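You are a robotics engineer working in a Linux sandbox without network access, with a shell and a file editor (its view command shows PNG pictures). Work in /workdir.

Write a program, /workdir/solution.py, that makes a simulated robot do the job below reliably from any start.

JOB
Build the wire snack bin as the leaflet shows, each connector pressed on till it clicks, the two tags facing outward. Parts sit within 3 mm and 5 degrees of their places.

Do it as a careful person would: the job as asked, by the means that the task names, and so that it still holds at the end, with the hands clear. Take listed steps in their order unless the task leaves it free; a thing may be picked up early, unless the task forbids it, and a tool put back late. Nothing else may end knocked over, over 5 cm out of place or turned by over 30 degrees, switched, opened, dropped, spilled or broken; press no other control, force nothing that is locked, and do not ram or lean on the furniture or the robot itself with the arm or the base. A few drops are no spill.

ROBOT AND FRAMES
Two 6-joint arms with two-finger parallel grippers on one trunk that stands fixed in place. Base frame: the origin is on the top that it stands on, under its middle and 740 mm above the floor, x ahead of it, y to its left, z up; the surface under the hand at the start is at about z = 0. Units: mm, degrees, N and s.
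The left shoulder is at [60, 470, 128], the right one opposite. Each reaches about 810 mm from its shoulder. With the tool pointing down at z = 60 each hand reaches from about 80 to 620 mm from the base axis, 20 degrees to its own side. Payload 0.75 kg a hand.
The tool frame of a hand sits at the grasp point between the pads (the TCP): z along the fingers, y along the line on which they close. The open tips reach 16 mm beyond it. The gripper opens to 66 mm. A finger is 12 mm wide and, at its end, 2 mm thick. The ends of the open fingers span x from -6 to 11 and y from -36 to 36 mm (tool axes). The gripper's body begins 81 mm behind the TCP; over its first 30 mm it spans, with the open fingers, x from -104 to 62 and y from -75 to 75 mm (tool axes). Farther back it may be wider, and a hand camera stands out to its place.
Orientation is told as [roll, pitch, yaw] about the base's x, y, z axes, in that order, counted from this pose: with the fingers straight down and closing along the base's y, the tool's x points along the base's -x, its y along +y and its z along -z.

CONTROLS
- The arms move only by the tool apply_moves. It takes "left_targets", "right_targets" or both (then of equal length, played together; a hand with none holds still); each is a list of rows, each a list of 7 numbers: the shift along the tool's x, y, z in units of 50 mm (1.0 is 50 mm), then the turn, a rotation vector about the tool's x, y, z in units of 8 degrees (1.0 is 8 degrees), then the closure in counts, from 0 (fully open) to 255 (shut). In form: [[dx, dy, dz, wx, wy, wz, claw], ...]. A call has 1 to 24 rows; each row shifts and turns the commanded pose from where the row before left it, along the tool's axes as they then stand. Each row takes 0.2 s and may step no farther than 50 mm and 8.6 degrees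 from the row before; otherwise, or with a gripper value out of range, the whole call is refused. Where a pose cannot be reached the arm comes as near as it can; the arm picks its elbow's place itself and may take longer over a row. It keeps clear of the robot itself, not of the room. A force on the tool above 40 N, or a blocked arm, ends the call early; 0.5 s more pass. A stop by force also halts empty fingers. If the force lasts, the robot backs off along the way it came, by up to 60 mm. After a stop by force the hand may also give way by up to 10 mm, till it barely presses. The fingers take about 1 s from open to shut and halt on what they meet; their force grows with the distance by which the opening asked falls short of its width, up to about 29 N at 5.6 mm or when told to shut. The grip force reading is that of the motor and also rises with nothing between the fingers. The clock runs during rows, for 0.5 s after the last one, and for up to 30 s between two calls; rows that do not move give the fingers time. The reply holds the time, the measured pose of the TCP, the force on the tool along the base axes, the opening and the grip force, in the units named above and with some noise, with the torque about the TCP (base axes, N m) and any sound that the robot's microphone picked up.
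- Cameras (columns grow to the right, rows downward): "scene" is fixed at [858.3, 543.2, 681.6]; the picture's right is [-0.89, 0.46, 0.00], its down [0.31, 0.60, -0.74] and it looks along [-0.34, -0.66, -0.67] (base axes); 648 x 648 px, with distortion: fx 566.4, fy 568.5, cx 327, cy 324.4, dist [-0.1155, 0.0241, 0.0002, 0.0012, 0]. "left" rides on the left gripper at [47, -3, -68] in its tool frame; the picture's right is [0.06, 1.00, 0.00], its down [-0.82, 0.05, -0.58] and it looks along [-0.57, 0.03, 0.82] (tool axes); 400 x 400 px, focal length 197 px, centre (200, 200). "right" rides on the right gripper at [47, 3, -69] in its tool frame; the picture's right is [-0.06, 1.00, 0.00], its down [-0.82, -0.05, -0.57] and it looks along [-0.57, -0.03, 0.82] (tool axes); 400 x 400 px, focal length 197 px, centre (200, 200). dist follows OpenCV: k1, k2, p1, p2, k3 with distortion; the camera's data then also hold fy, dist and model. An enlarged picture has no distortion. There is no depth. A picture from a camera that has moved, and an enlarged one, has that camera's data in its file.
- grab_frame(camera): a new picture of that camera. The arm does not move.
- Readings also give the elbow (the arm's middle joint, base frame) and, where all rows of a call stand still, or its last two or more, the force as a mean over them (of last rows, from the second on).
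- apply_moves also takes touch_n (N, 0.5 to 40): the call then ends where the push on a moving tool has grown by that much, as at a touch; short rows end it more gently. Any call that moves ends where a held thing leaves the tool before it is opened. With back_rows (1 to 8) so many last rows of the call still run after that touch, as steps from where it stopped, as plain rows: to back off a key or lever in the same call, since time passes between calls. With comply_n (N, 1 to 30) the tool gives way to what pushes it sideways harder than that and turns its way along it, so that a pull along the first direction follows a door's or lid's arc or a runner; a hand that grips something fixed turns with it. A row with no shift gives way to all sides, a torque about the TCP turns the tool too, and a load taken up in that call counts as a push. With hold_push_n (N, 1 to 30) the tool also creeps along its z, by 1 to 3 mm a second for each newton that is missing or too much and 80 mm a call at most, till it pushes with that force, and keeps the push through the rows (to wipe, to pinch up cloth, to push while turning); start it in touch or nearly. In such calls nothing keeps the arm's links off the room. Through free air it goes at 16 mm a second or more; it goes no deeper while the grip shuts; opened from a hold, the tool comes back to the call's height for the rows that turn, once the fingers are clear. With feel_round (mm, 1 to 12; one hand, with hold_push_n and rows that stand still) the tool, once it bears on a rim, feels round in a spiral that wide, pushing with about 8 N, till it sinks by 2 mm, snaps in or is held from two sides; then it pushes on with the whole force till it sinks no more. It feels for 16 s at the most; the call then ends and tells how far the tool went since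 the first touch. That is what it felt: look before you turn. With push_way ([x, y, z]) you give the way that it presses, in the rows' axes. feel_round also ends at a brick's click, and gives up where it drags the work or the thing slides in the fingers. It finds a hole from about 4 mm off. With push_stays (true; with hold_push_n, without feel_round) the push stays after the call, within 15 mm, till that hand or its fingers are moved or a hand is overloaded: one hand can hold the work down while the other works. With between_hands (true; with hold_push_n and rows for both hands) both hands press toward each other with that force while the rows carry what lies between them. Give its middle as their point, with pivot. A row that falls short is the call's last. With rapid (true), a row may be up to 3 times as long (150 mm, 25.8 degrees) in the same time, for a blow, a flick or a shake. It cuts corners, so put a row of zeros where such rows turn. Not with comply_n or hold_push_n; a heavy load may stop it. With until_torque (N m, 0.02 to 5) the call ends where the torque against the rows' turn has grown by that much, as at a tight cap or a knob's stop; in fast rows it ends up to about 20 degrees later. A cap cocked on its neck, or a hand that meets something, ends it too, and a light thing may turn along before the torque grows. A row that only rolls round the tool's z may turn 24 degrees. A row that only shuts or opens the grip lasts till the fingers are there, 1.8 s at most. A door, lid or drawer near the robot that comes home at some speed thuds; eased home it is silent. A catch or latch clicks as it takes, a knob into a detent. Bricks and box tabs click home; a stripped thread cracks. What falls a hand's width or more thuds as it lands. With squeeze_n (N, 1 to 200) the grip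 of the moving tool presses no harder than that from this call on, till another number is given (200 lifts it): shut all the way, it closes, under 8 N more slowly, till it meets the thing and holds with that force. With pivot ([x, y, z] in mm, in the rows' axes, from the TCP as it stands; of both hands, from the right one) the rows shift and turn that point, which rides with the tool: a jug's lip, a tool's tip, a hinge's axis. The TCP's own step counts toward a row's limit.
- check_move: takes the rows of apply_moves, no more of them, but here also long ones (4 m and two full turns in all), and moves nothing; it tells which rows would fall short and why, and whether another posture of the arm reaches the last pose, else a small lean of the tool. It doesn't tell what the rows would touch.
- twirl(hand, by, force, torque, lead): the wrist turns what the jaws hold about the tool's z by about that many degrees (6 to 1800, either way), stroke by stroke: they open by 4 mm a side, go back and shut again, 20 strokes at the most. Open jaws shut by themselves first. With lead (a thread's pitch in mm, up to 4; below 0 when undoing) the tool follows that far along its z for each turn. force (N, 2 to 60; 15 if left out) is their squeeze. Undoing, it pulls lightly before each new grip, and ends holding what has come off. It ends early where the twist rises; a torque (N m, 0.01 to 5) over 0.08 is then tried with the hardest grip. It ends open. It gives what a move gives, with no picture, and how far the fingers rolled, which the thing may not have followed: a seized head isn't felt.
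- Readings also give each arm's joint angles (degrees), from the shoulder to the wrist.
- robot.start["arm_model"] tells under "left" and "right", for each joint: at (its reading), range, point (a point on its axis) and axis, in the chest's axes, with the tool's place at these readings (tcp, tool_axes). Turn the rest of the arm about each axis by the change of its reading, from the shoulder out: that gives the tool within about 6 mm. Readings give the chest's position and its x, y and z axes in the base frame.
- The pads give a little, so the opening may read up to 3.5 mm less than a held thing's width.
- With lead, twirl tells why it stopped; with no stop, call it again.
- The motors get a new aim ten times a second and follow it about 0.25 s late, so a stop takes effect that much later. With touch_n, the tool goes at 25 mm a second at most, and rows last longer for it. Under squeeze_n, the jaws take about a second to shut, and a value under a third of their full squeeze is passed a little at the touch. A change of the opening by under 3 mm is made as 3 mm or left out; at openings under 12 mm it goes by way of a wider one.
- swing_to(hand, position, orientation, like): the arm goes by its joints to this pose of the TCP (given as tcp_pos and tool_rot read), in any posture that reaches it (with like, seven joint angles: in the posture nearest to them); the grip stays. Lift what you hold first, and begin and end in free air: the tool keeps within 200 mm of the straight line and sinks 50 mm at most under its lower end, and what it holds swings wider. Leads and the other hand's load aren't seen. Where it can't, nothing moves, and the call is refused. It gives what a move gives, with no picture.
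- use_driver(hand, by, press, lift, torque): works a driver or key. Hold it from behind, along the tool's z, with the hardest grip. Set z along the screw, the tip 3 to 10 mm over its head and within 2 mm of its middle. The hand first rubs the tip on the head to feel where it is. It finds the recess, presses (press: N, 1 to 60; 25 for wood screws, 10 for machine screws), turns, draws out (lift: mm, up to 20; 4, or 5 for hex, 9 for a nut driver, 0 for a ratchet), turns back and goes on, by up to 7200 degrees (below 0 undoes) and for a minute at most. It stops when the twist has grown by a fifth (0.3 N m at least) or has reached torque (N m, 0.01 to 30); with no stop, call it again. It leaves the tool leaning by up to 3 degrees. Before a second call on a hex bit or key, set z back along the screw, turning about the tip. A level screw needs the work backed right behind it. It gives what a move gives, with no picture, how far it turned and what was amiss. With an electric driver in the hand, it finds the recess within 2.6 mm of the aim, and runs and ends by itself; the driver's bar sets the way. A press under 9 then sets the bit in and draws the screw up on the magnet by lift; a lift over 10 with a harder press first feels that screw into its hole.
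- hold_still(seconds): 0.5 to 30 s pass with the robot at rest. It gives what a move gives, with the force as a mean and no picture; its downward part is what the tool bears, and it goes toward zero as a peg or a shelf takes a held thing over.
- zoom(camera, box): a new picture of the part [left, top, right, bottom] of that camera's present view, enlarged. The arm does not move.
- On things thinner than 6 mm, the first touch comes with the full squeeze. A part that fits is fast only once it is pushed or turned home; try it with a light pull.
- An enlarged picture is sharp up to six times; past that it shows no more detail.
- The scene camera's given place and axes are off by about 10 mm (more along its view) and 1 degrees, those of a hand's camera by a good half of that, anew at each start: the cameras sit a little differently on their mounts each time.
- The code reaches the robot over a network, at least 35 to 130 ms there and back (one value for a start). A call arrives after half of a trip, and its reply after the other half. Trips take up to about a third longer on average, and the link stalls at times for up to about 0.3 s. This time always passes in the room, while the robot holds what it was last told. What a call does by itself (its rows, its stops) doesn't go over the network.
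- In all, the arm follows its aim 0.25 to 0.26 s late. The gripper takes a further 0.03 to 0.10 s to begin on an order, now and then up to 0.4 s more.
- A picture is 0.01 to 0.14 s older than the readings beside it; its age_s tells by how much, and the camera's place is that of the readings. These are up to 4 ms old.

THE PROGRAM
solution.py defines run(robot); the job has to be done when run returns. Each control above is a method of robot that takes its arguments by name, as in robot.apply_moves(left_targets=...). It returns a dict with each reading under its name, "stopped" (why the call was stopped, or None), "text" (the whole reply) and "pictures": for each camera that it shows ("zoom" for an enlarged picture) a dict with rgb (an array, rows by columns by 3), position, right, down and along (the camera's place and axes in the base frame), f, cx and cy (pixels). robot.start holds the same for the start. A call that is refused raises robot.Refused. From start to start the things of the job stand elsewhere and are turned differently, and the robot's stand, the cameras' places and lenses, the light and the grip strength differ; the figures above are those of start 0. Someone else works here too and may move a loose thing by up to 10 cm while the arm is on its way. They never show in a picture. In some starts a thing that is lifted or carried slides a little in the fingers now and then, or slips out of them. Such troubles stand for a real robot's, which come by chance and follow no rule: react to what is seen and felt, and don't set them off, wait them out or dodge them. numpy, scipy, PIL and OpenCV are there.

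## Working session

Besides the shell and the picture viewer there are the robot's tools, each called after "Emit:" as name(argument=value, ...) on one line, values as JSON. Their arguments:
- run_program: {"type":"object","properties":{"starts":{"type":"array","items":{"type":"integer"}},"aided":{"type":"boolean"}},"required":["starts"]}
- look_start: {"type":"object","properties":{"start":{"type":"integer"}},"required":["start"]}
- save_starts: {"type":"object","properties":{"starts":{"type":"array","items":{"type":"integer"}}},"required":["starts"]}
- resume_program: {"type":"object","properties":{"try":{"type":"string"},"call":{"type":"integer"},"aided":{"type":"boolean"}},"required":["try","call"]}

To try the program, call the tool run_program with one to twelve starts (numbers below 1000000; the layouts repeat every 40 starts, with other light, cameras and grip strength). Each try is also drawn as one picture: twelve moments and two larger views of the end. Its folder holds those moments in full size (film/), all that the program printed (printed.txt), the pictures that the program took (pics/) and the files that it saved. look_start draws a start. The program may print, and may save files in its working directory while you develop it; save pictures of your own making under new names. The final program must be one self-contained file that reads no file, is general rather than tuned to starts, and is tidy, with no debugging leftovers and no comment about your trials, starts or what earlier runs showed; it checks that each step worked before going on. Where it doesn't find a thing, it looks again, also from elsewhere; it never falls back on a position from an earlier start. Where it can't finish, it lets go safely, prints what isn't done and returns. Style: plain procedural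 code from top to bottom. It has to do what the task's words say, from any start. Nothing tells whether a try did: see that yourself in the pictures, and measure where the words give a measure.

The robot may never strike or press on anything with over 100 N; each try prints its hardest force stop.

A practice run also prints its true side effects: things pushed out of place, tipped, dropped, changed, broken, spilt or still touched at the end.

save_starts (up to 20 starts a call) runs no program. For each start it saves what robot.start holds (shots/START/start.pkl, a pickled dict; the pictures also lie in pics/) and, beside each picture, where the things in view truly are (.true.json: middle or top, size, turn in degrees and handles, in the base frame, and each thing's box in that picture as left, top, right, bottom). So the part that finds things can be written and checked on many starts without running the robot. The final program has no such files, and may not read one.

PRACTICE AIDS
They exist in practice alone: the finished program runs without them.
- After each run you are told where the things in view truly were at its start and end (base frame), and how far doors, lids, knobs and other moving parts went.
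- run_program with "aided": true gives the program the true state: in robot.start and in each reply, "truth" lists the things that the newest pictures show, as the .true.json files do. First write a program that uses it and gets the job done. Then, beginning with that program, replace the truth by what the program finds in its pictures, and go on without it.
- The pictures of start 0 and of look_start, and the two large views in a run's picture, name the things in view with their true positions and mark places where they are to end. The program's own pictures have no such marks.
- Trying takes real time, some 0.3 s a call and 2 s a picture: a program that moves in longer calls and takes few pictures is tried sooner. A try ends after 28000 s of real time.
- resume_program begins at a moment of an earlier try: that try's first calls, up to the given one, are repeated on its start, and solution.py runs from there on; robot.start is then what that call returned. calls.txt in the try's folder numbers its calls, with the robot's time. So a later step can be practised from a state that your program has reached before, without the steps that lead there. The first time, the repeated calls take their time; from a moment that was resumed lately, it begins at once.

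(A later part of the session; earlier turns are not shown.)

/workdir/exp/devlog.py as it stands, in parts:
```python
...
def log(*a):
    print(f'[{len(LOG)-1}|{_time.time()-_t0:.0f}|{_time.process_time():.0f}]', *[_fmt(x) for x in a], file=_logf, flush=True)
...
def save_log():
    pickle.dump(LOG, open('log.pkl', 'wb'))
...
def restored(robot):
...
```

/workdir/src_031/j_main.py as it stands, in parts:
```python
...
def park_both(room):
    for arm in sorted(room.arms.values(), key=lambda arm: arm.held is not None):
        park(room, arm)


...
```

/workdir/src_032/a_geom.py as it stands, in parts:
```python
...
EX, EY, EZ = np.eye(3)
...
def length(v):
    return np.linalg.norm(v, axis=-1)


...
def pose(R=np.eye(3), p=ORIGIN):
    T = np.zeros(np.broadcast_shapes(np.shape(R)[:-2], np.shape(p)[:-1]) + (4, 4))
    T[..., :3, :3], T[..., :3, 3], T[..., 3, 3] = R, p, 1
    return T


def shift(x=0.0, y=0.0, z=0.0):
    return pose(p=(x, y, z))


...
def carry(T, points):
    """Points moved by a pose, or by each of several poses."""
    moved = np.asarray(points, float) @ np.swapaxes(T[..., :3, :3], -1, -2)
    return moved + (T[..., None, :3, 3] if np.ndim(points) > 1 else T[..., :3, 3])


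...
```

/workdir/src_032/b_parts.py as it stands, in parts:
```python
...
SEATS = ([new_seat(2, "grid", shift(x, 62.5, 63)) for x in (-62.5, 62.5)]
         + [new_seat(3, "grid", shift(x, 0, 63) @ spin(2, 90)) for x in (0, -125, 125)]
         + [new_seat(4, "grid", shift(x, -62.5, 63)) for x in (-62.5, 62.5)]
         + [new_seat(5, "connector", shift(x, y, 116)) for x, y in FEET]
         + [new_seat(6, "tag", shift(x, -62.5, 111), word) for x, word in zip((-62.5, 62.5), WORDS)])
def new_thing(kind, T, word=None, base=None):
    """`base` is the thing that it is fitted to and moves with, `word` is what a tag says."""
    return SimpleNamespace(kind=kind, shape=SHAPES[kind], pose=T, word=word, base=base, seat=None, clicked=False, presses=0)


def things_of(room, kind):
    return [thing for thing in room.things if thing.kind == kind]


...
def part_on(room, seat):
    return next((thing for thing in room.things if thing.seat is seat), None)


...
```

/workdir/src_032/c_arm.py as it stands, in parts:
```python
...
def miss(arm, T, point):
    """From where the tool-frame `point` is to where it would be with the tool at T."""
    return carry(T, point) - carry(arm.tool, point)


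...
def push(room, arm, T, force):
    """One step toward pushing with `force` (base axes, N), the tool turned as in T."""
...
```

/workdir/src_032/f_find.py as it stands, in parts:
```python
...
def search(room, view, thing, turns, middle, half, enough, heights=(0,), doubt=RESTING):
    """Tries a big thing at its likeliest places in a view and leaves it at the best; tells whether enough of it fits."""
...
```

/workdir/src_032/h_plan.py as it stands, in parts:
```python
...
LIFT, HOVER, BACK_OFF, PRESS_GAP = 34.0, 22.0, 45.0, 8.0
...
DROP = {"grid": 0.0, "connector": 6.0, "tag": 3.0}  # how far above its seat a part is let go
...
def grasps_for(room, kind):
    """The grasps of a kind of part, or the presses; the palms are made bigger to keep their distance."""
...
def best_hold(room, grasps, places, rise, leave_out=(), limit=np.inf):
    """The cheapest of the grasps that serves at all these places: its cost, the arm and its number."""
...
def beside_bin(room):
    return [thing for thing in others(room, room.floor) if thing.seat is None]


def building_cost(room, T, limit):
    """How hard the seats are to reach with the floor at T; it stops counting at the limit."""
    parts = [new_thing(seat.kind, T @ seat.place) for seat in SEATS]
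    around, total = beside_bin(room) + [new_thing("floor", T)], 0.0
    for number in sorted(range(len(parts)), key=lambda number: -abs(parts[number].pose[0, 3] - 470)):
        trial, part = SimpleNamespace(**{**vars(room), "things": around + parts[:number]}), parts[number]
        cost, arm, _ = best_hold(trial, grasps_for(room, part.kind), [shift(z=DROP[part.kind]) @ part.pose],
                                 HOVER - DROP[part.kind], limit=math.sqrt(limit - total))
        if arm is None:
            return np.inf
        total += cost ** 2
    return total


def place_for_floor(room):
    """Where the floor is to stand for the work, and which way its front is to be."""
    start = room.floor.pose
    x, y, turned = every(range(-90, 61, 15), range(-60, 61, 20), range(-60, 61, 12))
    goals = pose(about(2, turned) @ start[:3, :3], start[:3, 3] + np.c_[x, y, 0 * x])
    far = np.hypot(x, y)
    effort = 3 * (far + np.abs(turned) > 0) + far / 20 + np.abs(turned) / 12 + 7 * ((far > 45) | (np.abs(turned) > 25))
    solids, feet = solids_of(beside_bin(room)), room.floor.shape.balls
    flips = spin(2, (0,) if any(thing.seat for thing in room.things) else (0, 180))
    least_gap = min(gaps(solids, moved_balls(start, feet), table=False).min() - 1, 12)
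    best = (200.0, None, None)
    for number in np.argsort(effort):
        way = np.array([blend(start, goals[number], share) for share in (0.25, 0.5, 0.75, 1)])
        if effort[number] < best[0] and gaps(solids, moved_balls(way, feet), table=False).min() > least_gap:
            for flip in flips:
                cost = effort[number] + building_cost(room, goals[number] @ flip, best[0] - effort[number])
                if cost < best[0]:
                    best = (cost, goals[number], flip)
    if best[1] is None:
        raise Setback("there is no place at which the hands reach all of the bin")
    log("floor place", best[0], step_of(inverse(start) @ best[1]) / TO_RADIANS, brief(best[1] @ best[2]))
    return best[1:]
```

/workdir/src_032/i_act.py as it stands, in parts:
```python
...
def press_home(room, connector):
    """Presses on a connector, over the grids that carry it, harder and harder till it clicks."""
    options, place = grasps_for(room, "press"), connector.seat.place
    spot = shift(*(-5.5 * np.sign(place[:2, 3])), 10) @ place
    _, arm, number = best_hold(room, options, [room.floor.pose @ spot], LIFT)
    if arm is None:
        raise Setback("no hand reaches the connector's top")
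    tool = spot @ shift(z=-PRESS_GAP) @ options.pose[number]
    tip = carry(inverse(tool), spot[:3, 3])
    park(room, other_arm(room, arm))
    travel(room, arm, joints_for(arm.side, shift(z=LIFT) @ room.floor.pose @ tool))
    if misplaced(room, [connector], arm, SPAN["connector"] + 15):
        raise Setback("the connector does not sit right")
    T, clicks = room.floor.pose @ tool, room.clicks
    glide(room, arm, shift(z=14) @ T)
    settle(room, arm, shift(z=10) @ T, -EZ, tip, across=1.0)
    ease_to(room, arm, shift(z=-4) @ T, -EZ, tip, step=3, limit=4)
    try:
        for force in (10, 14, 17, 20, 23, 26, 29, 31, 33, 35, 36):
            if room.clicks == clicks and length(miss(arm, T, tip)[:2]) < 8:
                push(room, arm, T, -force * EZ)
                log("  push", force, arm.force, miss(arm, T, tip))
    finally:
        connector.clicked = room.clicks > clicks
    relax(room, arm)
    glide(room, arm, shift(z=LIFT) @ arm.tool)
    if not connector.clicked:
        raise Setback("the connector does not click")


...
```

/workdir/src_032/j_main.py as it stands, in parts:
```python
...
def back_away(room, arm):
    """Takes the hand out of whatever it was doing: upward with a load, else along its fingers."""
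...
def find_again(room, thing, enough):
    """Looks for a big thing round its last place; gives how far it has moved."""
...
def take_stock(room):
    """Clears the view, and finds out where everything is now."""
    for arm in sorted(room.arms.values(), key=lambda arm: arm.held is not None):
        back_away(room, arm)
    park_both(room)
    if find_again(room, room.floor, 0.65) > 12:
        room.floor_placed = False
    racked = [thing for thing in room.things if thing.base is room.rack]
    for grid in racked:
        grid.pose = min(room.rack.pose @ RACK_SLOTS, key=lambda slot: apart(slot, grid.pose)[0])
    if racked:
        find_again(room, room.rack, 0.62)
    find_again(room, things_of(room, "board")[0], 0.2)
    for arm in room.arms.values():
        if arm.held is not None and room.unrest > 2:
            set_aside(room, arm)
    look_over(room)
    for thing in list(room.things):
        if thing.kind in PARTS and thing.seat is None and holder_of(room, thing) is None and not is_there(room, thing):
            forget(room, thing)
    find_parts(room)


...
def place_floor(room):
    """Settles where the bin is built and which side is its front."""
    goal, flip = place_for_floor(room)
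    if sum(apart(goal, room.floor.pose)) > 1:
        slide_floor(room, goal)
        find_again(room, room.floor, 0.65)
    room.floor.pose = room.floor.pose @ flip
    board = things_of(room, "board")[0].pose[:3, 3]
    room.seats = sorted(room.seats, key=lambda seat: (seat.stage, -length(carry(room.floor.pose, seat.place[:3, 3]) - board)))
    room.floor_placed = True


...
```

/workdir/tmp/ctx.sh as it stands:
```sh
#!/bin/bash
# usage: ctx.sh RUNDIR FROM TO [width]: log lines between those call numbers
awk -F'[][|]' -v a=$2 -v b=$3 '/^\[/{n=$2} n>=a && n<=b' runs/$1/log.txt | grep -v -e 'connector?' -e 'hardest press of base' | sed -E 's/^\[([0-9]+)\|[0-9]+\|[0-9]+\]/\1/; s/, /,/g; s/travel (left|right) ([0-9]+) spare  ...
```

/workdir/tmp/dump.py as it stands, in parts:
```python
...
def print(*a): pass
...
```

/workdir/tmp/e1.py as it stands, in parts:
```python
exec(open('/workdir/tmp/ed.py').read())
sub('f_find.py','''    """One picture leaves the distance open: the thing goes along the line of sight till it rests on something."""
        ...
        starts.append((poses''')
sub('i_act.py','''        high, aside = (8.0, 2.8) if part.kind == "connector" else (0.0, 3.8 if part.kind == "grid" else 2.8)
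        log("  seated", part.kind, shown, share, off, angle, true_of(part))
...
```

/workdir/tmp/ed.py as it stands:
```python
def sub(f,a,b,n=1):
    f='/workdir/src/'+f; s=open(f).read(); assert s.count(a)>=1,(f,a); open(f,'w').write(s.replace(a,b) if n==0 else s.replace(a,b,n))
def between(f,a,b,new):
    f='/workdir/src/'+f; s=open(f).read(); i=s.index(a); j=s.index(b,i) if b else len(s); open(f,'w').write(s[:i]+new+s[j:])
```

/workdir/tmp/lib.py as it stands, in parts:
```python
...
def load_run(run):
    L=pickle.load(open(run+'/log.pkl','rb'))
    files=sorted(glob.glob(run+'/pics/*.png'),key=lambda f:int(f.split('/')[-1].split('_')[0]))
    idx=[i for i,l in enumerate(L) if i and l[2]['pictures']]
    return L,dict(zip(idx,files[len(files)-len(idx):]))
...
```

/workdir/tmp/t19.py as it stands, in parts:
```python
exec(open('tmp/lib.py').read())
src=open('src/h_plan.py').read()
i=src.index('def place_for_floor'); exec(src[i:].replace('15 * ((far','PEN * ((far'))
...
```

View /workdir/runs/032_start97/film.png

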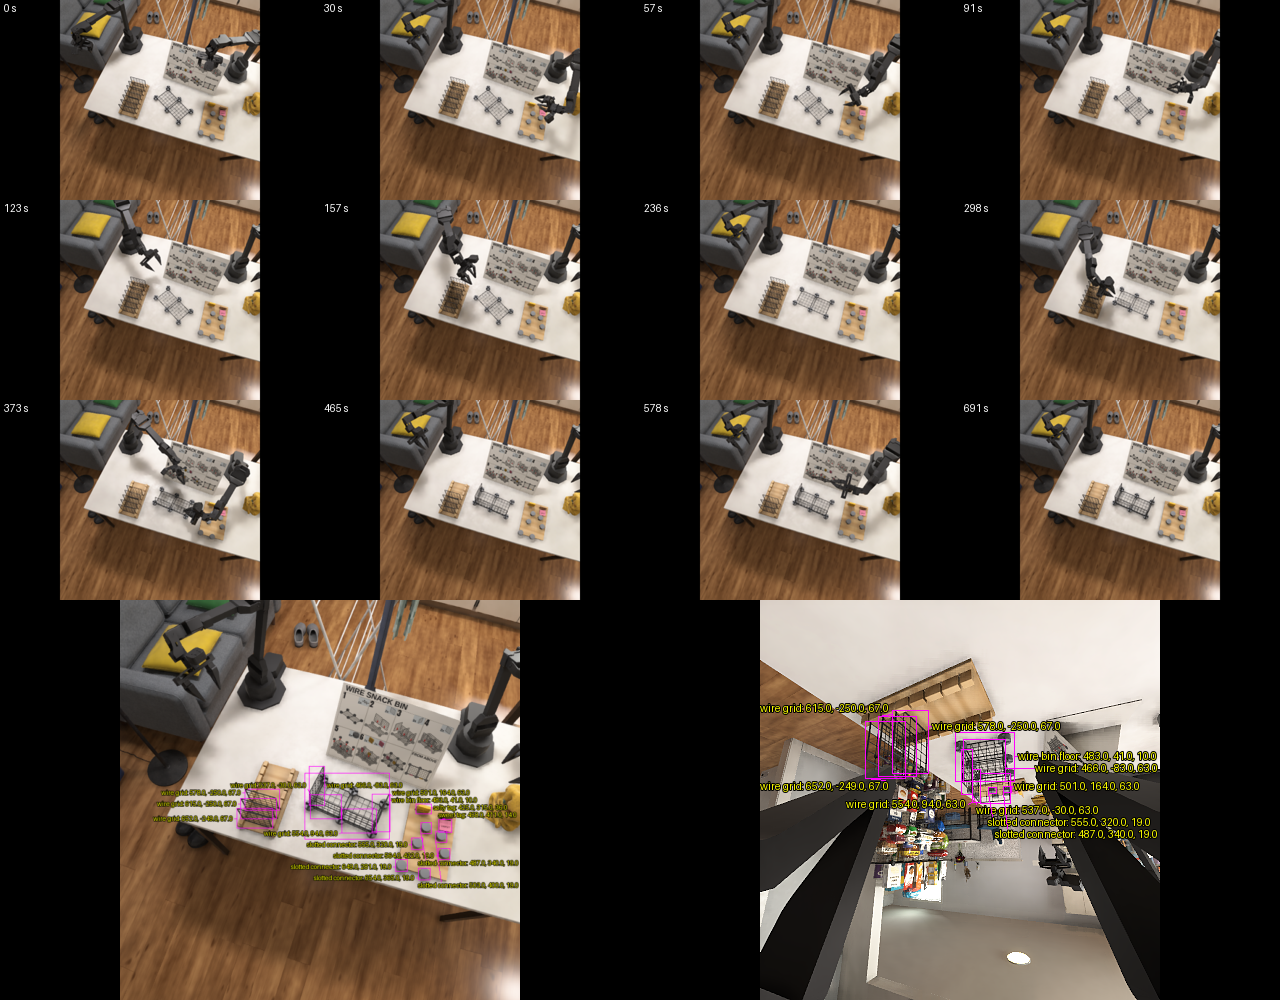

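```bash
cd /workdir && grep -n "push\|SETBACK\|STEP\|seated\|snap\|click" runs/032_start99/log.txt | awk -F'[][|]' '$2>=640' | sed -E 's/^[0-9]+:\[([0-9]+)\|[0-9]+\|[0-9]+\]/\1/; s/, /,/g' | grep -v "push 1[047]\|push 2[069]\|push 3[135]" | cut -c1-130 | head -120
```

```text
641 STEP pick connector left
659 STEP fit connector left
687   seated connector 213 0.84 [-0.4,-0.3,0.6] 0.7 ['off',[-6.0,3.3,-0.6],'yaw',-166.49,-77.0,'tilt',0.59,0]
693   seated connector 202 0.85 [-0.2,-0.4,0.5] 1.15 ['off',[-5.9,3.8,-0.5],'yaw',-167.1,-77.0,'tilt',1.13,0]
704   TEXT apply_moves ['heard: snap']
711 STEP pick connector left
725 STEP fit connector left
753   seated connector 232 0.95 [0.1,0.1,0.5] 1.24 ['off',[-5.4,3.3,-0.8],'yaw',-167.68,-78.0,'tilt',0.65,0]
759   seated connector 222 0.84 [0.1,0.1,0.5] 1.59 ['off',[-5.8,3.7,-1.0],'yaw',-167.72,-78.0,'tilt',1.15,0]
770   push 23 [0.3,-1.2,24.1] [7.2,5.7,-0.4]
772 SETBACK the connector does not click 
781   seated grid 348 0.93 [0.2,-0.1,-0.9] 0.29 ['off',[-2.4,3.1,2.7],'yaw',-166.47,13.0,'tilt',0.16,0]
781   seated grid 388 0.94 [0.2,0.3,-1.0] 0.31 ['off',[-2.9,4.1,2.4],'yaw',-166.56,-77.0,'tilt',0.17,90]
781   seated grid 283 0.92 [-0.1,0.4,-0.9] 0.41 ['off',[-3.6,4.5,2.2],'yaw',-76.61,114.0,'tilt',0.17,90]
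781   seated connector 206 0.82 [-0.6,-0.0,0.3] 1.26 ['off',[-3.8,4.9,1.9],'yaw',-167.46,-77.0,'tilt',0.53,0]
791   seated connector 219 0.89 [-0.5,-0.1,0.6] 1.9 ['off',[-6.3,4.4,-1.0],'yaw',-167.8,-77.0,'tilt',1.26,0]
805   push 23 [2.5,-3.1,19.1] [10.2,6.4,9.2]
807 SETBACK the connector does not click 
816   seated grid 355 0.96 [0.4,0.1,-1.0] 0.36 ['off',[-3.2,2.7,2.4],'yaw',-166.3,13.0,'tilt',0.17,0]
816   seated grid 387 0.95 [0.1,0.5,-0.9] 0.4 ['off',[-3.4,3.0,1.9],'yaw',-166.54,-66.0,'tilt',0.25,90]
816   seated grid 281 0.94 [-0.1,0.4,-0.8] 0.54 ['off',[-3.4,3.8,1.5],'yaw',-76.66,-169.0,'tilt',0.16,90]
816   seated connector 207 0.84 [-0.4,-0.2,0.6] 2.05 ['off',[-4.1,4.4,1.4],'yaw',-168.05,-78.0,'tilt',0.81,0]
826   seated connector 226 0.85 [-0.4,-0.1,0.6] 1.45 ['off',[-6.1,4.2,-1.0],'yaw',-167.29,-78.0,'tilt',0.86,0]
836   push 23 [1.7,-2.4,20.1] [9.4,6.9,8.8]
838 SETBACK the connector does not click 
846   seated grid 358 0.95 [0.3,0.2,-1.0] 0.35 ['off',[-2.4,2.6,1.7],'yaw',-166.38,13.0,'tilt',0.2,0]
846   seated grid 375 0.97 [-0.2,0.4,-1.0] 0.48 ['off',[-2.5,3.8,1.2],'yaw',-166.76,-68.0,'tilt',0.24,90]
846   seated grid 279 0.9 [-0.1,0.6,-0.9] 0.34 ['off',[-3.6,4.0,0.8],'yaw',-76.36,114.0,'tilt',0.18,90]
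846   seated connector 211 0.85 [0.1,-0.1,0.5] 1.12 ['off',[-3.4,4.5,0.8],'yaw',-167.22,-77.0,'tilt',0.56,0]
851 STEP pick connector left
870 STEP fit connector left
910 SETBACK the floor is not where it should be 
935   seated grid 313 0.94 [0.0,0.3,-1.0] 0.42 ['off',[-2.8,2.1,2.0],'yaw',-171.15,8.0,'tilt',0.13,0]
935   seated grid 398 0.95 [-0.2,0.7,-1.0] 0.23 ['off',[-3.1,3.0,1.8],'yaw',-171.25,-62.0,'tilt',0.15,90]
935   seated grid 336 0.94 [-0.2,0.2,-0.8] 0.29 ['off',[-3.0,3.7,1.5],'yaw',-81.26,68.0,'tilt',0.13,90]
944 STEP pick connector left
960 STEP fit connector left
998 SETBACK the floor is not where it should be 
1020   seated grid 314 0.97 [0.1,0.5,-1.1] 0.32 ['off',[-3.4,1.9,1.6],'yaw',-175.6,4.0,'tilt',0.13,0]
1020   seated grid 380 0.95 [-0.2,0.8,-1.0] 0.32 ['off',[-3.5,2.7,1.3],'yaw',-175.56,-66.0,'tilt',0.15,90]
1020   seated grid 349 0.94 [-0.2,0.0,-0.9] 0.22 ['off',[-3.3,3.7,0.9],'yaw',-85.53,-177.0,'tilt',0.22,90]
1029 STEP pick connector left
1047 STEP fit connector left
1084   seated connector 203 0.89 [-0.3,0.1,0.4] 0.67 ['off',[-6.2,3.9,-1.0],'yaw',-175.48,94.0,'tilt',0.58,0]
1090   seated connector 196 0.8 [-0.3,-0.2,0.5] 1.21 ['off',[-6.4,4.5,-1.0],'yaw',-175.78,94.0,'tilt',1.1,0]
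1101   push 23 [-0.1,-1.4,21.0] [10.3,6.1,10.4]
1103 SETBACK the connector does not click 
1112   seated grid 318 0.96 [0.1,0.6,-1.1] 0.27 ['off',[-3.1,1.5,2.1],'yaw',-175.45,4.0,'tilt',0.17,0]
1112   seated grid 364 0.95 [-0.3,0.5,-1.1] 0.3 ['off',[-3.2,2.9,1.7],'yaw',-175.35,-86.0,'tilt',0.18,90]
1112   seated grid 316 0.94 [-0.2,0.1,-0.9] 0.28 ['off',[-4.1,3.7,1.4],'yaw',-85.26,104.0,'tilt',0.26,90]
1112   seated connector 194 0.74 [0.0,0.0,0.3] 0.98 ['off',[-4.3,3.3,1.2],'yaw',-175.69,94.0,'tilt',0.9,0]
1120 STEP pick connector left
1133 STEP hand over connector left
1156 STEP hand over connector right
1184 STEP hand over connector left
1209 STEP fit connector right
1275 SETBACK the connector is not where it should be 
1305   seated grid 318 0.97 [-0.3,0.7,-1.0] 0.21 ['off',[-4.2,1.9,1.5],'yaw',-175.21,4.0,'tilt',0.19,0]
1305   seated grid 363 0.96 [0.1,0.5,-1.1] 0.31 ['off',[-4.0,3.5,1.3],'yaw',-175.19,94.0,'tilt',0.21,90]
1305   seated grid 311 0.94 [-0.1,-0.0,-1.0] 0.25 ['off',[-3.8,4.6,0.9],'yaw',-85.32,-176.0,'tilt',0.23,90]
1305   seated connector 193 0.78 [-0.0,-0.0,0.4] 1.12 ['off',[-4.9,4.1,1.0],'yaw',-174.95,94.0,'tilt',1.04,0]
1314 STEP pick connector left
1332 STEP hand over connector left
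1360 STEP hand over connector right
1384 STEP hand over connector left
1409 STEP fit connector right
1443   seated connector 206 0.93 [-0.3,0.7,0.0] 0.38 ['off',[-4.6,5.4,-0.8],'yaw',-174.94,4.0,'tilt',0.22,0]
1449   seated connector 182 0.89 [-0.4,0.7,0.1] 1.37 ['off',[-4.3,6.0,-1.5],'yaw',-174.72,4.0,'tilt',1.52,0]
1459   TEXT apply_moves ['heard: snap']
1468   seated connector 200 0.8 [-0.0,-0.0,0.5] 1.14 ['off',[-6.7,4.1,-0.8],'yaw',-175.72,94.0,'tilt',0.7,0]
1483 SETBACK the connector does not click 
1491   seated grid 323 0.96 [0.0,0.7,-1.1] 0.36 ['off',[-3.8,2.0,2.5],'yaw',-175.0,5.0,'tilt',0.16,0]
1491   seated connector 195 0.76 [-0.2,0.1,0.3] 1.12 ['off',[-4.8,4.1,1.6],'yaw',-175.2,95.0,'tilt',1.08,0]
1499   seated connector 188 0.87 [-0.2,-0.2,0.4] 1.51 ['off',[-6.6,3.7,-0.9],'yaw',-174.59,95.0,'tilt',1.6,0]
1513   push 23 [2.5,-4.2,18.7] [9.8,7.4,12.5]
1515 SETBACK the connector does not click 
1523   seated grid 330 0.97 [-0.1,0.7,-1.1] 0.42 ['off',[-2.6,2.0,1.4],'yaw',-174.92,5.0,'tilt',0.18,0]
1523   seated connector 192 0.77 [-0.3,-0.1,0.4] 1.68 ['off',[-4.1,3.8,0.9],'yaw',-175.97,94.0,'tilt',1.19,0]
1527 STEP pick connector left
1541 STEP fit connector left
1573   seated connector 208 0.93 [-0.4,0.3,0.4] 0.7 ['off',[-6.6,3.8,-0.8],'yaw',-174.92,95.0,'tilt',0.61,0]
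1579   seated connector 199 0.84 [-0.3,0.1,0.3] 1.43 ['off',[-6.6,3.6,-1.0],'yaw',-174.72,95.0,'tilt',1.48,0]
1590 SETBACK the connector does not click 
1598   seated grid 325 0.95 [0.1,0.6,-1.1] 0.36 ['off',[-3.7,1.7,1.6],'yaw',-174.39,5.0,'tilt',0.11,0]
1598   seated connector 193 0.75 [-0.2,0.1,0.3] 2.63 ['off',[-4.4,4.6,1.0],'yaw',-176.61,95.0,'tilt',1.19,0]
1606   seated connector 205 0.88 [-0.2,-0.3,0.4] 0.7 ['off',[-6.1,4.5,-0.9],'yaw',-174.78,95.0,'tilt',0.4,0]
1620 SETBACK the connector does not click 
1628   seated grid 328 0.96 [0.2,0.5,-1.1] 0.38 ['off',[-3.3,3.1,1.7],'yaw',-174.38,5.0,'tilt',0.18,0]
1628   seated connector 195 0.73 [-0.4,0.2,0.2] 1.18 ['off',[-4.3,4.6,1.0],'yaw',-174.58,96.0,'tilt',1.13,0]
1637   seated connector 203 0.86 [-0.2,0.1,0.5] 1.71 ['off',[-6.1,3.7,-0.6],'yaw',-174.19,96.0,'tilt',1.79,0]
1648   push 23 [0.8,-2.2,20.8] [5.0,5.2,-0.0]
1649   TEXT apply_moves ['heard: snap']
1657 STEP pick connector right
1672 STEP fit connector right
1701   seated connector 170 0.9 [-0.2,-0.2,0.8] 0.77 ['off',[-4.4,1.8,-1.1],'yaw',-174.6,-175.0,'tilt',0.41,0]
1708   seated connector 127 0.88 [0.1,0.2,0.4] 0.32 ['off',[-4.4,2.1,-0.9],'yaw',-174.05,-175.0,'tilt',0.4,0]
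1719   TEXT apply_moves ['heard: snap']
1727 STEP pick connector left
1740 STEP hand over connector left
1765 STEP fit connector right
1836   seated connector 202 0.81 [0.1,0.6,0.0] 0.99 ['off',[-4.9,3.5,-0.7],'yaw',-171.87,7.0,'tilt',0.71,0]
1842   seated connector 176 0.87 [0.0,0.4,0.0] 1.37 ['off',[-5.1,3.8,-1.1],'yaw',-173.27,7.0,'tilt',0.92,0]
1855   TEXT apply_moves ['heard: snap']
1855   push 23 [0.0,-0.4,25.2] [-0.6,-1.2,0.9]
1863 STEP pick tag left
1876 STEP fit tag left
1919   seated tag 124 0.79 [-0.7,-0.0,-0.2] 1.18 ['off',[-5.2,2.8,-1.3],'yaw',-172.13,-173.0,'tilt',1.23,0]
1925 STEP pick tag left
1939 STEP fit tag left
1986   seated tag 137 0.84 [-0.2,-0.0,-0.3] 0.83 ['off',[-4.4,4.6,-1.2],'yaw',-172.89,-173.0,'tilt',0.86,0]
1995   seated tag 144 0.61 [-0.3,-0.2,-0.1] 2.18 ['off',[-4.8,5.5,1.1],'yaw',-171.79,-173.0,'tilt',1.91,0]
1995   seated tag 115 0.71 [-1.2,-1.6,0.9] 2.03 ['off',[-5.1,5.1,2.7],'yaw',-171.19,-173.0,'tilt',1.47,0]
```

```bash
cd /workdir && tmp/ctx.sh 032_start99 755 772 150 | grep -v "seen"; tmp/ctx.sh 032_start99 795 807 150 | grep -v "seen";  tmp/ctx.sh 032_start99 1640 1650 150| grep -v "seen"; python3 - <<'P'
# sideways slip at the last push of every press, all runs
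import glob,re,numpy as np
rows=[]
for f in sorted(glob.glob('runs/03[0-2]_start*/log.txt')):
    cur=[]; goal=None; g=None
    for l in open(f):
        if ' travel ' in l: goal=l
        m=re.search(r'push (\d+) \[(.*?)\] \[(.*?)\]',l)
        if m:
            if not cur: g=goal
            cur.append((int(m[1]),eval(m[2]),eval(m[3])))
        elif cur and ('CHECKPOINT' in l or 'SETBACK' in l):
            ok='CHECKPOINT connector' in l
            T=eval(g[g.rindex('['):]); side=g.split()[2]
            rows.append((f.split('/')[1],ok,cur[-1][0],np.hypot(*cur[-1][2][:2]),side,T)); cur=[]
from scipy.spatial.transform import Rotation as R
print(len(rows),sum(r[1] for r in rows))
import collections
tab=collections.defaultdict(list)
for f,ok,force,slip,side,T in rows:
    M=R.from_euler('xyz',T[3:],degrees=True).as_matrix(); tilt=np.degrees(np.arccos(-M[2,2]))
    tab[int(round(tilt/6)*6)].append((ok,slip))
    if not ok or slip>5: print(f,ok,force,round(slip,1),side,T[:3],'tilt',round(tilt),'flip',M[2,0]>0)
for k in sorted(tab): a=np.array(tab[k]); print(k,len(a),a[:,0].mean().round(2),np.percentile(a[:,1],[50,90]).round(1))
P
```

```text
755 travel left 1 7.0 [562.3,20.6,174.8,-179.8,48.0,143.4]
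759   seated connector 222 0.84 [0.1,0.1,0.5] 1.59 ['off',[-5.8,3.7,-1.0],'yaw',-167.72,-78.0,'tilt',1.15,0]
766   push 10 [-1.4,1.0,6.0] [0.4,-1.5,-2.1]
767   push 14 [2.1,-2.8,13.0] [0.3,-1.2,-1.5]
768   push 17 [1.8,-1.7,16.0] [2.8,1.5,-1.4]
769   push 20 [-1.4,0.4,18.4] [3.6,2.1,-0.8]
770   push 23 [0.3,-1.2,24.1] [7.2,5.7,-0.4]
772 SETBACK the connector does not click 
772 CHECKPOINT setback
772 travel left 2 11.43 [350.0,500.0,290.0,180.0,40.0,112.0]
801   push 10 [-1.2,0.9,8.4] [0.5,0.4,-2.1]
802   push 14 [-1.2,0.7,15.6] [2.4,0.8,-1.4]
803   push 17 [0.8,-1.3,17.0] [3.8,1.1,-1.0]
804   push 20 [1.3,-1.7,20.3] [5.5,3.7,-0.8]
805   push 23 [2.5,-3.1,19.1] [10.2,6.4,9.2]
807 SETBACK the connector does not click 
807 CHECKPOINT setback
807 travel left 2 3.0 [350.0,500.0,290.0,180.0,40.0,112.0]
1644   push 10 [-0.9,0.8,8.3] [-0.9,-1.1,-1.8]
1645   push 14 [-0.7,0.1,12.0] [-0.1,-1.6,-1.3]
1646   push 17 [3.0,-3.5,17.8] [0.1,-1.7,-0.9]
1647   push 20 [1.8,-2.3,19.6] [3.0,2.2,-0.5]
1648   push 23 [0.8,-2.2,20.8] [5.0,5.2,-0.0]
1649   TEXT apply_moves ['heard: snap']
1649   push 26 [0.0,-0.5,27.1] [6.5,5.4,0.6]
210 195
030_start41 False 14 8.0 right [638.3, -68.8, 173.3] tilt 54 flip False
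030_start41 False 17 12.1 right [639.7, -68.3, 175.4] tilt 54 flip False
030_start41 True 26 5.8 right [639.6, -69.1, 175.3] tilt 54 flip False
030_start42 True 17 5.5 left [593.3, 19.5, 174.7] tilt 54 flip False
030_start49 True 23 12.1 right [593.3, -34.3, 173.7] tilt 48 flip False
030_start49 True 23 5.8 left [582.3, 89.7, 175.8] tilt 48 flip False
030_start53 False 36 0.8 right [535.1, -37.1, 175.2] tilt 37 flip False
031_start81 False 20 13.9 right [607.7, -50.6, 174.6] tilt 54 flip False
031_start81 True 23 5.9 right [609.5, -51.2, 177.1] tilt 54 flip False
031_start81 True 20 8.2 left [599.0, 69.6, 175.3] tilt 48 flip False
031_start82 True 23 15.2 left [584.7, 18.8, 174.2] tilt 54 flip False
031_start87 False 20 9.6 right [577.3, 38.6, 173.5] tilt 60 flip False
031_start89 True 23 7.3 right [592.3, -35.7, 174.5] tilt 48 flip False
031_start92 False 10 8.1 left [586.0, 58.4, 174.2] tilt 48 flip False
032_start120 False 14 8.5 left [571.4, 15.0, 174.8] tilt 48 flip False
032_start121 True 20 6.5 left [594.8, 65.3, 175.9] tilt 48 flip False
032_start98 True 17 5.5 left [610.6, 82.7, 175.7] tilt 48 flip False
032_start99 False 23 9.2 left [562.3, 20.6, 174.8] tilt 48 flip False
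032_start99 False 23 12.0 left [566.2, 24.8, 177.8] tilt 48 flip False
032_start99 False 23 11.7 left [566.2, 25.2, 177.1] tilt 48 flip False
032_start99 False 23 12.0 left [565.2, 29.3, 174.8] tilt 48 flip False
032_start99 False 20 9.0 left [567.1, 33.8, 174.3] tilt 48 flip False
032_start99 False 23 12.3 left [565.9, 28.7, 177.5] tilt 48 flip False
032_start99 False 20 10.9 left [562.5, 31.5, 175.0] tilt 48 flip False
032_start99 False 20 9.1 left [566.9, 36.1, 176.9] tilt 48 flip False
032_start99 True 26 8.5 left [566.2, 34.1, 177.0] tilt 48 flip False
6 46 1.0 [0.7 1.3]
12 30 1.0 [0.8 1.4]
18 15 1.0 [0.7 1.3]
24 26 1.0 [0.7 1.7]
30 22 1.0 [0.8 1.8]
36 17 0.94 [0.8 1.6]
42 14 1.0 [0.6 1.2]
48 28 0.64 [ 6.9 12. ]
54 9 0.67 [ 5.9 14.2]
60 3 0.67 [1.4 7.9]
```

```bash
cd /workdir && python3 - <<'P'
exec(open('tmp/lib.py').read())
np.set_printoptions(precision=2)
L,_=load_run('runs/032_start99')
for rng in (range(763,772),range(798,807),range(698,706)):
  for i in rng:
    n,k,r=L[i]
    if n!='apply_moves': continue
    rows=np.array(k['left_targets']); s=rows[:,:6].sum(0)*[50,50,50,8,8,8]
    print(i,s,np.delete(r['left_joint angles'],2),r['left_tcp_pos'],r['left_tool_rot'],r.get('left_mean force'),r['left_wrist_torque'])
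  print()
P
python3 - <<'P'
import glob,re,numpy as np
from scipy.spatial.transform import Rotation as R
rows=[]
for f in sorted(glob.glob('/workdir/runs/0*_start*/log.txt')):
    cur=[]; goal=None; g=None
    for l in open(f):
        if ' travel ' in l: goal=l
        m=re.search(r'push (\d+) \[(.*?)\] \[(.*?)\]',l)
        if m:
            if not cur: g=goal
            cur.append((int(m[1]),eval(m[2]),eval(m[3])))
        elif cur and ('CHECKPOINT' in l or 'SETBACK' in l):
            T=eval(g[g.rindex('['):]); q=eval(g[g.index('goal')+5:g.rindex('[')])
            M=R.from_euler('xyz',T[3:],degrees=True).as_matrix(); tilt=np.degrees(np.arccos(-M[2,2]))
            if tilt>39: rows.append((round(tilt),round(q[4]),q[2],q[3],round(float(np.hypot(*cur[-1][2][:2])),1),f.split('/')[3]))
            cur=[]
for r in sorted(rows,key=lambda r:r[1]): print(r[:5],end=' ')
P
```

```text
763 [-1.47 -0.46  1.88  0.2  -0.45 -0.05] [43.  37.5 60.6 -7.2 32.7 10. ] [565.0, 17.0, 158.2] [-0.8, -49.6, -36.9] None [0.02, 0.0, -0.02]
764 [5.85 0.18 3.01 0.03 0.59 0.08] [43.  37.5 60.6 -6.2 32.4  8.9] [564.1, 15.0, 158.7] [-1.1, -49.8, -37.3] None [-0.04, -0.11, -0.03]
765 [ 3.29  2.53  1.22 -0.65  0.52 -0.26] [43.  37.5 60.6 -7.5 32.5 10.5] [565.9, 17.2, 158.3] [-0.9, -49.8, -36.6] None [-0.12, -0.03, 0.0]
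766 [13.27 -0.22  7.53  0.03  2.21  0.23] [43.  38.1 60.6 -7.4 33.4 10.2] [564.5, 18.4, 148.7] [-0.5, -48.3, -36.9] [-1.37, 0.99, 6.0] [-0.07, -0.09, -0.03]
767 [13.43  0.3   7.5   0.08  1.25  0.07] [43.  38.  61.2 -7.4 32.5 10.1] [564.5, 18.2, 148.1] [-0.5, -48.7, -37.1] [2.13, -2.85, 12.95] [-0.02, 0.0, 0.01]
768 [ 7.49 -2.16  5.28  0.24  0.44  0.04] [43.2 37.6 62.3 -7.3 31.1 10.3] [562.0, 15.9, 147.9] [-1.0, -49.4, -37.0] [1.77, -1.74, 16.02] [-0.02, -0.05, 0.0]
769 [ 8.62 -0.15  5.79 -0.22  1.16  0.01] [43.2 37.6 62.3 -6.8 31.1  9.8] [561.3, 15.3, 147.4] [-1.3, -49.3, -37.0] [-1.43, 0.36, 18.43] [-0.13, -0.1, 0.03]
770 [12.94 -1.84  6.9  -0.41  1.87  0.1 ] [43.9 37.7 62.3 -8.  31.3 10.9] [557.5, 11.5, 146.9] [-0.6, -49.2, -37.6] [0.32, -1.18, 24.06] [-0.12, -0.12, 0.0]
771 [-55.63  -6.36 -39.08   0.99  -7.74   0.08] [44.  38.  62.  -8.  31.7 10.9] [557.0, 11.0, 143.5] [-0.4, -48.7, -37.8] None [0.05, 0.07, 0.01]

798 [ 5.38 -0.36  2.94  0.2   0.83  0.1 ] [ 37.1  38.6  59.1  25.3  36.6 -34.3] [567.9, 21.8, 157.3] [0.8, -50.1, -57.7] None [0.0, -0.03, 0.0]
799 [ 2.78  0.61  2.71 -0.3   0.1  -0.62] [ 37.1  38.8  59.5  25.3  36.2 -33.7] [568.2, 22.1, 152.4] [0.0, -49.9, -56.4] None [0.03, 0.04, -0.05]
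800 [ 4.    0.49  2.92 -0.01  0.09  0.32] [ 37.1  38.9  60.   25.6  35.2 -34.3] [569.4, 22.0, 150.4] [0.7, -50.3, -56.9] None [0.04, 0.04, -0.06]
801 [10.69 -0.12  6.55  0.44  1.56 -0.13] [ 37.1  38.9  59.9  25.7  35.5 -34.6] [568.4, 21.8, 150.0] [0.7, -50.1, -57.2] [-1.24, 0.89, 8.36] [-0.05, -0.01, 0.03]
802 [13.01 -2.07  7.36  0.6   1.92 -0.24] [ 37.2  38.9  59.8  25.7  36.  -34.2] [566.6, 21.3, 149.3] [0.0, -49.7, -56.7] [-1.23, 0.66, 15.63] [-0.12, -0.13, 0.05]
803 [ 4.17 -1.83  2.44  0.1   0.47  0.13] [ 37.3  38.8  60.1  25.7  35.9 -34.4] [565.3, 21.0, 148.9] [0.1, -49.7, -56.9] [0.8, -1.28, 16.98] [-0.14, -0.07, 0.02]
804 [ 6.36 -1.91  4.7   0.06  0.65 -0.  ] [ 37.6  38.7  60.5  25.9  35.3 -34.7] [563.5, 18.5, 148.7] [0.4, -50.0, -57.3] [1.34, -1.67, 20.33] [-0.09, -0.08, 0.05]
805 [ 5.08 -1.42  4.06 -0.05  0.66 -0.18] [ 38.2  39.2  60.9  25.1  35.3 -33.7] [559.1, 15.4, 138.7] [0.0, -48.9, -57.2] [2.46, -3.12, 19.1] [-0.02, -0.05, -0.07]
806 [-43.15  -4.55 -29.64  -0.66  -5.45   0.89] [ 38.2  39.1  61.   25.2  35.1 -34.1] [558.9, 14.8, 139.7] [0.4, -49.0, -57.7] None [-0.06, -0.09, 0.01]

698 [13.82 -0.11 15.91  0.07  1.82  0.1 ] [51.6 30.3 68.  -2.4 43.6  4.9] [451.7, -14.3, 156.4] [-0.9, -38.1, -47.4] None [0.07, 0.04, -0.01]
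699 [ 6.22  0.9   4.48 -0.23  1.18 -0.1 ] [51.6 30.4 68.1 -2.3 44.1  5. ] [450.9, -13.1, 154.4] [-0.9, -37.6, -47.3] None [-0.1, -0.03, 0.03]
700 [ 1.35  0.38  2.55 -0.08 -0.06 -0.03] [51.6 30.6 68.1 -2.3 44.   5. ] [450.9, -13.2, 151.4] [-0.9, -37.4, -47.4] None [0.07, 0.07, -0.01]
701 [ 2.07  0.21  2.76 -0.15 -0.08 -0.09] [51.6 30.9 68.2 -2.4 43.5  5.5] [451.6, -14.2, 149.4] [-1.3, -37.5, -46.7] None [0.05, 0.14, 0.0]
702 [10.11 -0.49  7.92 -0.12  1.7   0.36] [51.7 30.9 68.4 -2.8 43.2  5.5] [451.6, -14.7, 148.7] [-0.7, -37.7, -47.3] [0.61, -1.55, 11.99] [0.03, 0.01, -0.01]
703 [ 2.71 -1.61  2.95  0.18  0.52  0.05] [51.7 30.9 68.4 -2.8 43.1  5.6] [451.5, -14.9, 148.5] [-0.8, -37.7, -47.2] [-0.2, -0.34, 12.14] [0.0, -0.04, 0.01]
704 [ 9.51 -0.93  7.71  0.05  1.75  0.09] [51.7 30.9 68.5 -2.8 43.2  5.2] [451.1, -14.5, 147.4] [-0.6, -37.5, -47.6] [1.92, -1.62, 16.27] [0.01, -0.06, 0.02]
705 [-29.97   1.46 -28.4    0.04  -5.16  -0.04] [51.7 30.8 68.4 -2.8 43.4  5.3] [451.2, -13.8, 148.3] [-0.6, -37.4, -47.6] None [-0.04, -0.11, 0.03]

(60, 25, 50.3, 2.5, 9.6) (60, 29, 47.1, -21.9, 1.0) (54, 32, 52.7, 11.5, 8.0) (54, 32, 55.0, -12.9, 5.5) (54, 33, 51.5, 11.7, 12.1) (54, 33, 51.8, 11.4, 5.8) (54, 34, 55.7, 21.9, 1.0) (54, 35, 55.0, 25.4, 2.4) (54, 35, 58.1, 30.7, 1.5) (48, 37, 60.8, -10.4, 10.9) (48, 38, 57.3, 0.6, 6.9) (48, 38, 57.2, 9.3, 1.0) (48, 38, 58.0, -7.8, 9.2) (48, 38, 57.9, 8.1, 11.7) (48, 39, 57.3, 12.2, 3.8) (48, 39, 55.1, 3.0, 4.2) (54, 39, 53.2, -32.9, 15.2) (48, 39, 53.2, 1.0, 2.3) (48, 40, 53.1, 6.7, 0.6) (48, 40, 51.4, -3.0, 13.1) (48, 40, 51.2, -2.5, 8.6) (48, 40, 52.7, -0.0, 8.2) (54, 40, 54.5, 35.0, 8.3) (48, 40, 52.6, -7.5, 0.9) (48, 40, 52.1, 3.0, 0.7) (48, 40, 52.1, 2.3, 3.5) (48, 40, 51.3, -2.7, 12.1) (48, 40, 58.4, -20.4, 1.4) (48, 40, 51.6, -7.4, 0.7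) (42, 40, 69.3, 3.4, 0.5) (54, 40, 53.5, -34.3, 13.9) (54, 40, 52.8, -33.7, 5.9) (48, 40, 52.1, -2.6, 7.3) (48, 40, 58.7, 20.9, 8.1) (48, 40, 53.5, 5.2, 1.0) (48, 40, 53.2, -2.0, 8.5) (48, 40, 53.6, -7.8, 1.7) (48, 40, 58.4, 21.6, 0.4) (48, 40, 57.2, -16.9, 5.5) (48, 40, 58.7, 20.7, 9.1) (54, 41, 50.6, 33.4, 3.8) (48, 41, 59.3, 23.3, 1.5) (48, 41, 56.2, -20.6, 0.7) (42, 41, 66.4, 4.0, 1.2) (48, 41, 57.6, 21.2, 3.9) (48, 41, 50.3, 0.1, 4.5) (48, 41, 57.0, -20.5, 6.5) (48, 41, 58.0, 21.4, 9.0) (48, 42, 56.6, 21.6, 5.2) (48, 42, 56.3, 21.3, 8.2) (60, 42, 56.2, 53.4, 1.4) (48, 42, 54.9, 21.5, 12.0) (48, 42, 57.3, -23.0, 8.5) (54, 43, 52.7, 38.3, 11.0) (42, 43, 63.8, 0.6, 0.7) (42, 43, 63.3, 3.3, 1.0) (42, 43, 63.7, -3.5, 0.8) (48, 43, 55.8, -22.4, 12.3) (48, 44, 47.0, -14.0, 7.9) (42, 44, 60.9, 0.6, 1.1) (42, 44, 61.2, -5.3, 1.0) (42, 44, 61.4, 2.6, 0.4) (42, 44, 60.6, 3.0, 2.3) (42, 44, 61.0, 4.4, 0.1) (42, 44, 59.6, 4.1, 0.3) (42, 44, 61.6, -4.7, 0.4) (42, 45, 58.3, 3.0, 1.0) (42, 45, 58.9, -4.5, 0.1) (42, 45, 60.1, 4.6, 0.4) (42, 45, 59.8, -3.1, 0.1) (42, 45, 58.3, 0.2, 0.8) (42, 45, 61.2, 9.3, 0.6) (42, 46, 58.8, -1.7, 0.4) (42, 46, 58.8, -13.9, 0.1) (42, 46, 56.3, 4.2, 1.2) (42, 46, 58.0, -4.7, 0.4) (42, 47, 53.2, -0.9, 0.4) (42, 47, 57.3, -12.7, 0.9) (42, 47, 54.2, 5.6, 0.4) (48, 47, 61.4, 35.1, 5.8) (42, 47, 53.3, -2.4, 0.6) (42, 48, 51.2, -4.1, 1.4) (42, 48, 51.0, 2.0, 0.7) (42, 48, 52.3, -4.8, 0.1) (42, 48, 52.5, 5.1, 0.2) (48, 48, 52.1, 30.6, 12.0) (42, 49, 52.7, 14.4, 2.8) (42, 55, 58.1, 29.3, 0.3) 
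```

```bash
cd /workdir && python3 - <<'P'
exec(open('tmp/ed.py').read())
sub('i_act.py','''            if room.clicks == clicks and length(miss(arm, T, tip)[:2]) < 8:
                push(room, arm, T, -force * EZ)
''','''            aside = miss(arm, T, tip)[:2]
            if room.clicks == clicks and length(aside) < 8:
                push(room, arm, T, np.r_[0.8 * aside, -force])
''')
between('h_plan.py','def building_cost(','def place_for_floor(','''def in_order(room, T):
    """The seats by the leaflet's steps, with the floor at T. Within a step the filled ones come first, then the grid
    in the very middle, then the seats that are farthest from the board."""
    board = things_of(room, "board")[0].pose[:3, 3]
    return sorted(SEATS, key=lambda seat: (seat.stage, part_on(room, seat) is None, seat.place[:2, 3].any(),
                                           -length(carry(T, seat.place[:3, 3]) - board)))


def building_cost(room, T, limit):
    """How hard the open seats are to reach with the floor at T; it stops counting at the limit."""
    seats = in_order(room, T)
    parts = [new_thing(seat.kind, T @ seat.place) for seat in seats]
    around, total = beside_bin(room) + [new_thing("floor", T)], 0.0
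    for number in sorted(range(len(parts)), key=lambda number: -abs(parts[number].pose[0, 3] - 470)):
        trial, part = SimpleNamespace(**{**vars(room), "things": around + parts[:number]}), parts[number]
        if part_on(room, seats[number]) is None:
            cost, arm, _ = best_hold(trial, grasps_for(room, part.kind), [shift(z=DROP[part.kind]) @ part.pose],
                                     HOVER - DROP[part.kind], limit=math.sqrt(limit - total))
            if arm is None:
                return np.inf
            total += cost ** 2
    return total


''')
sub('j_main.py','''    board = things_of(room, "board")[0].pose[:3, 3]
    room.seats = sorted(room.seats, key=lambda seat: (seat.stage, -length(carry(room.floor.pose, seat.place[:3, 3]) - board)))
    room.floor_placed = True''','''    room.seats, room.floor_placed = in_order(room, room.floor.pose), True''')
sub('j_main.py','''    if find_again(room, room.floor, 0.65) > 12:''','''    if find_again(room, room.floor, 0.65) > 12 or 1.5 < room.unrest < 2.1:''')
sub('h_plan.py','return sorted(SEATS, key','return sorted(room.seats, key')
P
cat > exp/e16.py <<'P'

def run(robot):
    try:
        room = restored(robot)
        part = [t for t in room.things if t.kind == "connector" and t.seat and not t.clicked][0]
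        back_away(room, room.arms["left"]); park_both(room)
        for k in range(3):
            try:
                press_home(room, part); break
            except Setback as e: log("SETBACK", e)
    except Exception:
        log(_tb.format_exc())
    finally:
        save_log()
P
ls runs/032_start99/room_*; ./build.sh e16 032_start99 807
```

```text
runs/032_start99/room_0012.pkl
runs/032_start99/room_0068.pkl
runs/032_start99/room_0150.pkl
runs/032_start99/room_0206.pkl
runs/032_start99/room_0255.pkl
runs/032_start99/room_0307.pkl
runs/032_start99/room_0394.pkl
runs/032_start99/room_0445.pkl
runs/032_start99/room_0532.pkl
runs/032_start99/room_0601.pkl
runs/032_start99/room_0617.pkl
runs/032_start99/room_0706.pkl
runs/032_start99/room_0772.pkl
runs/032_start99/room_0807.pkl
runs/032_start99/room_0838.pkl
runs/032_start99/room_0910.pkl
runs/032_start99/room_0998.pkl
runs/032_start99/room_1103.pkl
runs/032_start99/room_1275.pkl
runs/032_start99/room_1461.pkl
runs/032_start99/room_1483.pkl
runs/032_start99/room_1515.pkl
runs/032_start99/room_1590.pkl
runs/032_start99/room_1620.pkl
runs/032_start99/room_1651.pkl
runs/032_start99/room_1721.pkl
runs/032_start99/room_1860.pkl
runs/032_start99/room_1921.pkl
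runs/032_start99/room_1995.pkl
```

Emit:
resume_program(try="runs/032_start99", call=807)

```text
start 99: the program ran to its end; ended at 1126 s after 28 calls; force stops 0; side effects: none; picture: runs/033_start99/film.png
truly, at the start (base frame, mm): wire bin floor middle [500.0, -52.0, 10.0], turned -178.0 degrees; wire grid middle [593.0, -290.0, 67.0], turned 98.0 degrees; wire grid middle [557.0, -295.0, 67.0], turned 98.0 degrees; wire grid middle [520.0, -300.0, 67.0], turned 98.0 degrees; wire grid middle [484.0, -305.0, 67.0], turned 98.0 degrees; wire grid middle [447.0, -311.0, 67.0], turned 98.0 degrees; wire grid middle [410.0, -316.0, 67.0], turned 98.0 degrees; wire grid middle [374.0, -321.0, 67.0], turned 98.0 degrees; sweet tag middle [368.0, 367.0, 36.0], turned 89.0 degrees; salty tag middle [366.0, 277.0, 36.0], turned 89.0 degrees; slotted connector middle [595.0, 269.0, 19.0], turned 37.0 degrees; slotted connector middle [606.0, 345.0, 16.0], turned 25.0 degrees; slotted connector middle [480.0, 246.0, 19.0], turned 180.0 degrees; slotted connector middle [486.0, 332.0, 19.0], turned 22.0 degrees; slotted connector middle [426.0, 280.0, 19.0], turned -171.0 degrees; slotted connector middle [428.0, 334.0, 19.0], turned -83.0 degrees
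truly, at the end (base frame, mm): wire bin floor middle [472.0, -67.0, 10.0], turned -167.0 degrees; wire grid middle [519.0, 8.0, 63.0], turned -77.0 degrees; wire grid middle [398.0, -21.0, 63.0], turned 13.0 degrees; wire grid middle [594.0, -39.0, 63.0], turned -168.0 degrees; wire grid middle [473.0, -68.0, 63.0], turned -65.0 degrees; wire grid middle [351.0, -96.0, 63.0], turned 103.0 degrees; wire grid middle [548.0, -114.0, 63.0], turned -66.0 degrees; wire grid middle [426.0, -143.0, 63.0], turned 13.0 degrees; sweet tag middle [367.0, 368.0, 36.0], turned 88.0 degrees; salty tag middle [364.0, 278.0, 36.0], turned 88.0 degrees; slotted connector middle [594.0, 270.0, 19.0], turned 37.0 degrees; slotted connector middle [605.0, 344.0, 16.0], turned 25.0 degrees; slotted connector middle [458.0, -7.0, 116.0], turned -77.0 degrees; slotted connector middle [336.0, -35.0, 116.0], turned -77.0 degrees; slotted connector middle [580.0, 22.0, 116.0], turned -77.0 degrees; slotted connector middle [426.0, 335.0, 19.0], turned -83.0 degrees
```

```bash
cd /workdir && tmp/ctx.sh 033_start99 0 99 150 | grep -v "seen"
```

```text
3 CHECKPOINT calibrated (restored)
3 travel left 2 3.0 [350.0,500.0,290.0,180.0,40.0,112.0]
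7 travel left 2 12.43 [562.9,23.3,174.6,-179.9,47.9,133.7]
12   seated connector 226 0.86 [-0.4,-0.1,0.5] 1.87 None
23   push 10 [-1.7,0.8,8.8] [0.4,1.7,-1.8]
24   push 14 [-0.9,-0.1,15.5] [2.0,1.9,-1.2]
25   push 17 [-1.8,0.4,17.5] [2.4,1.9,-1.0]
26   TEXT apply_moves ['heard: snap']
26   push 20 [0.5,-0.8,19.9] [-5.5,-8.0,-0.3]
```

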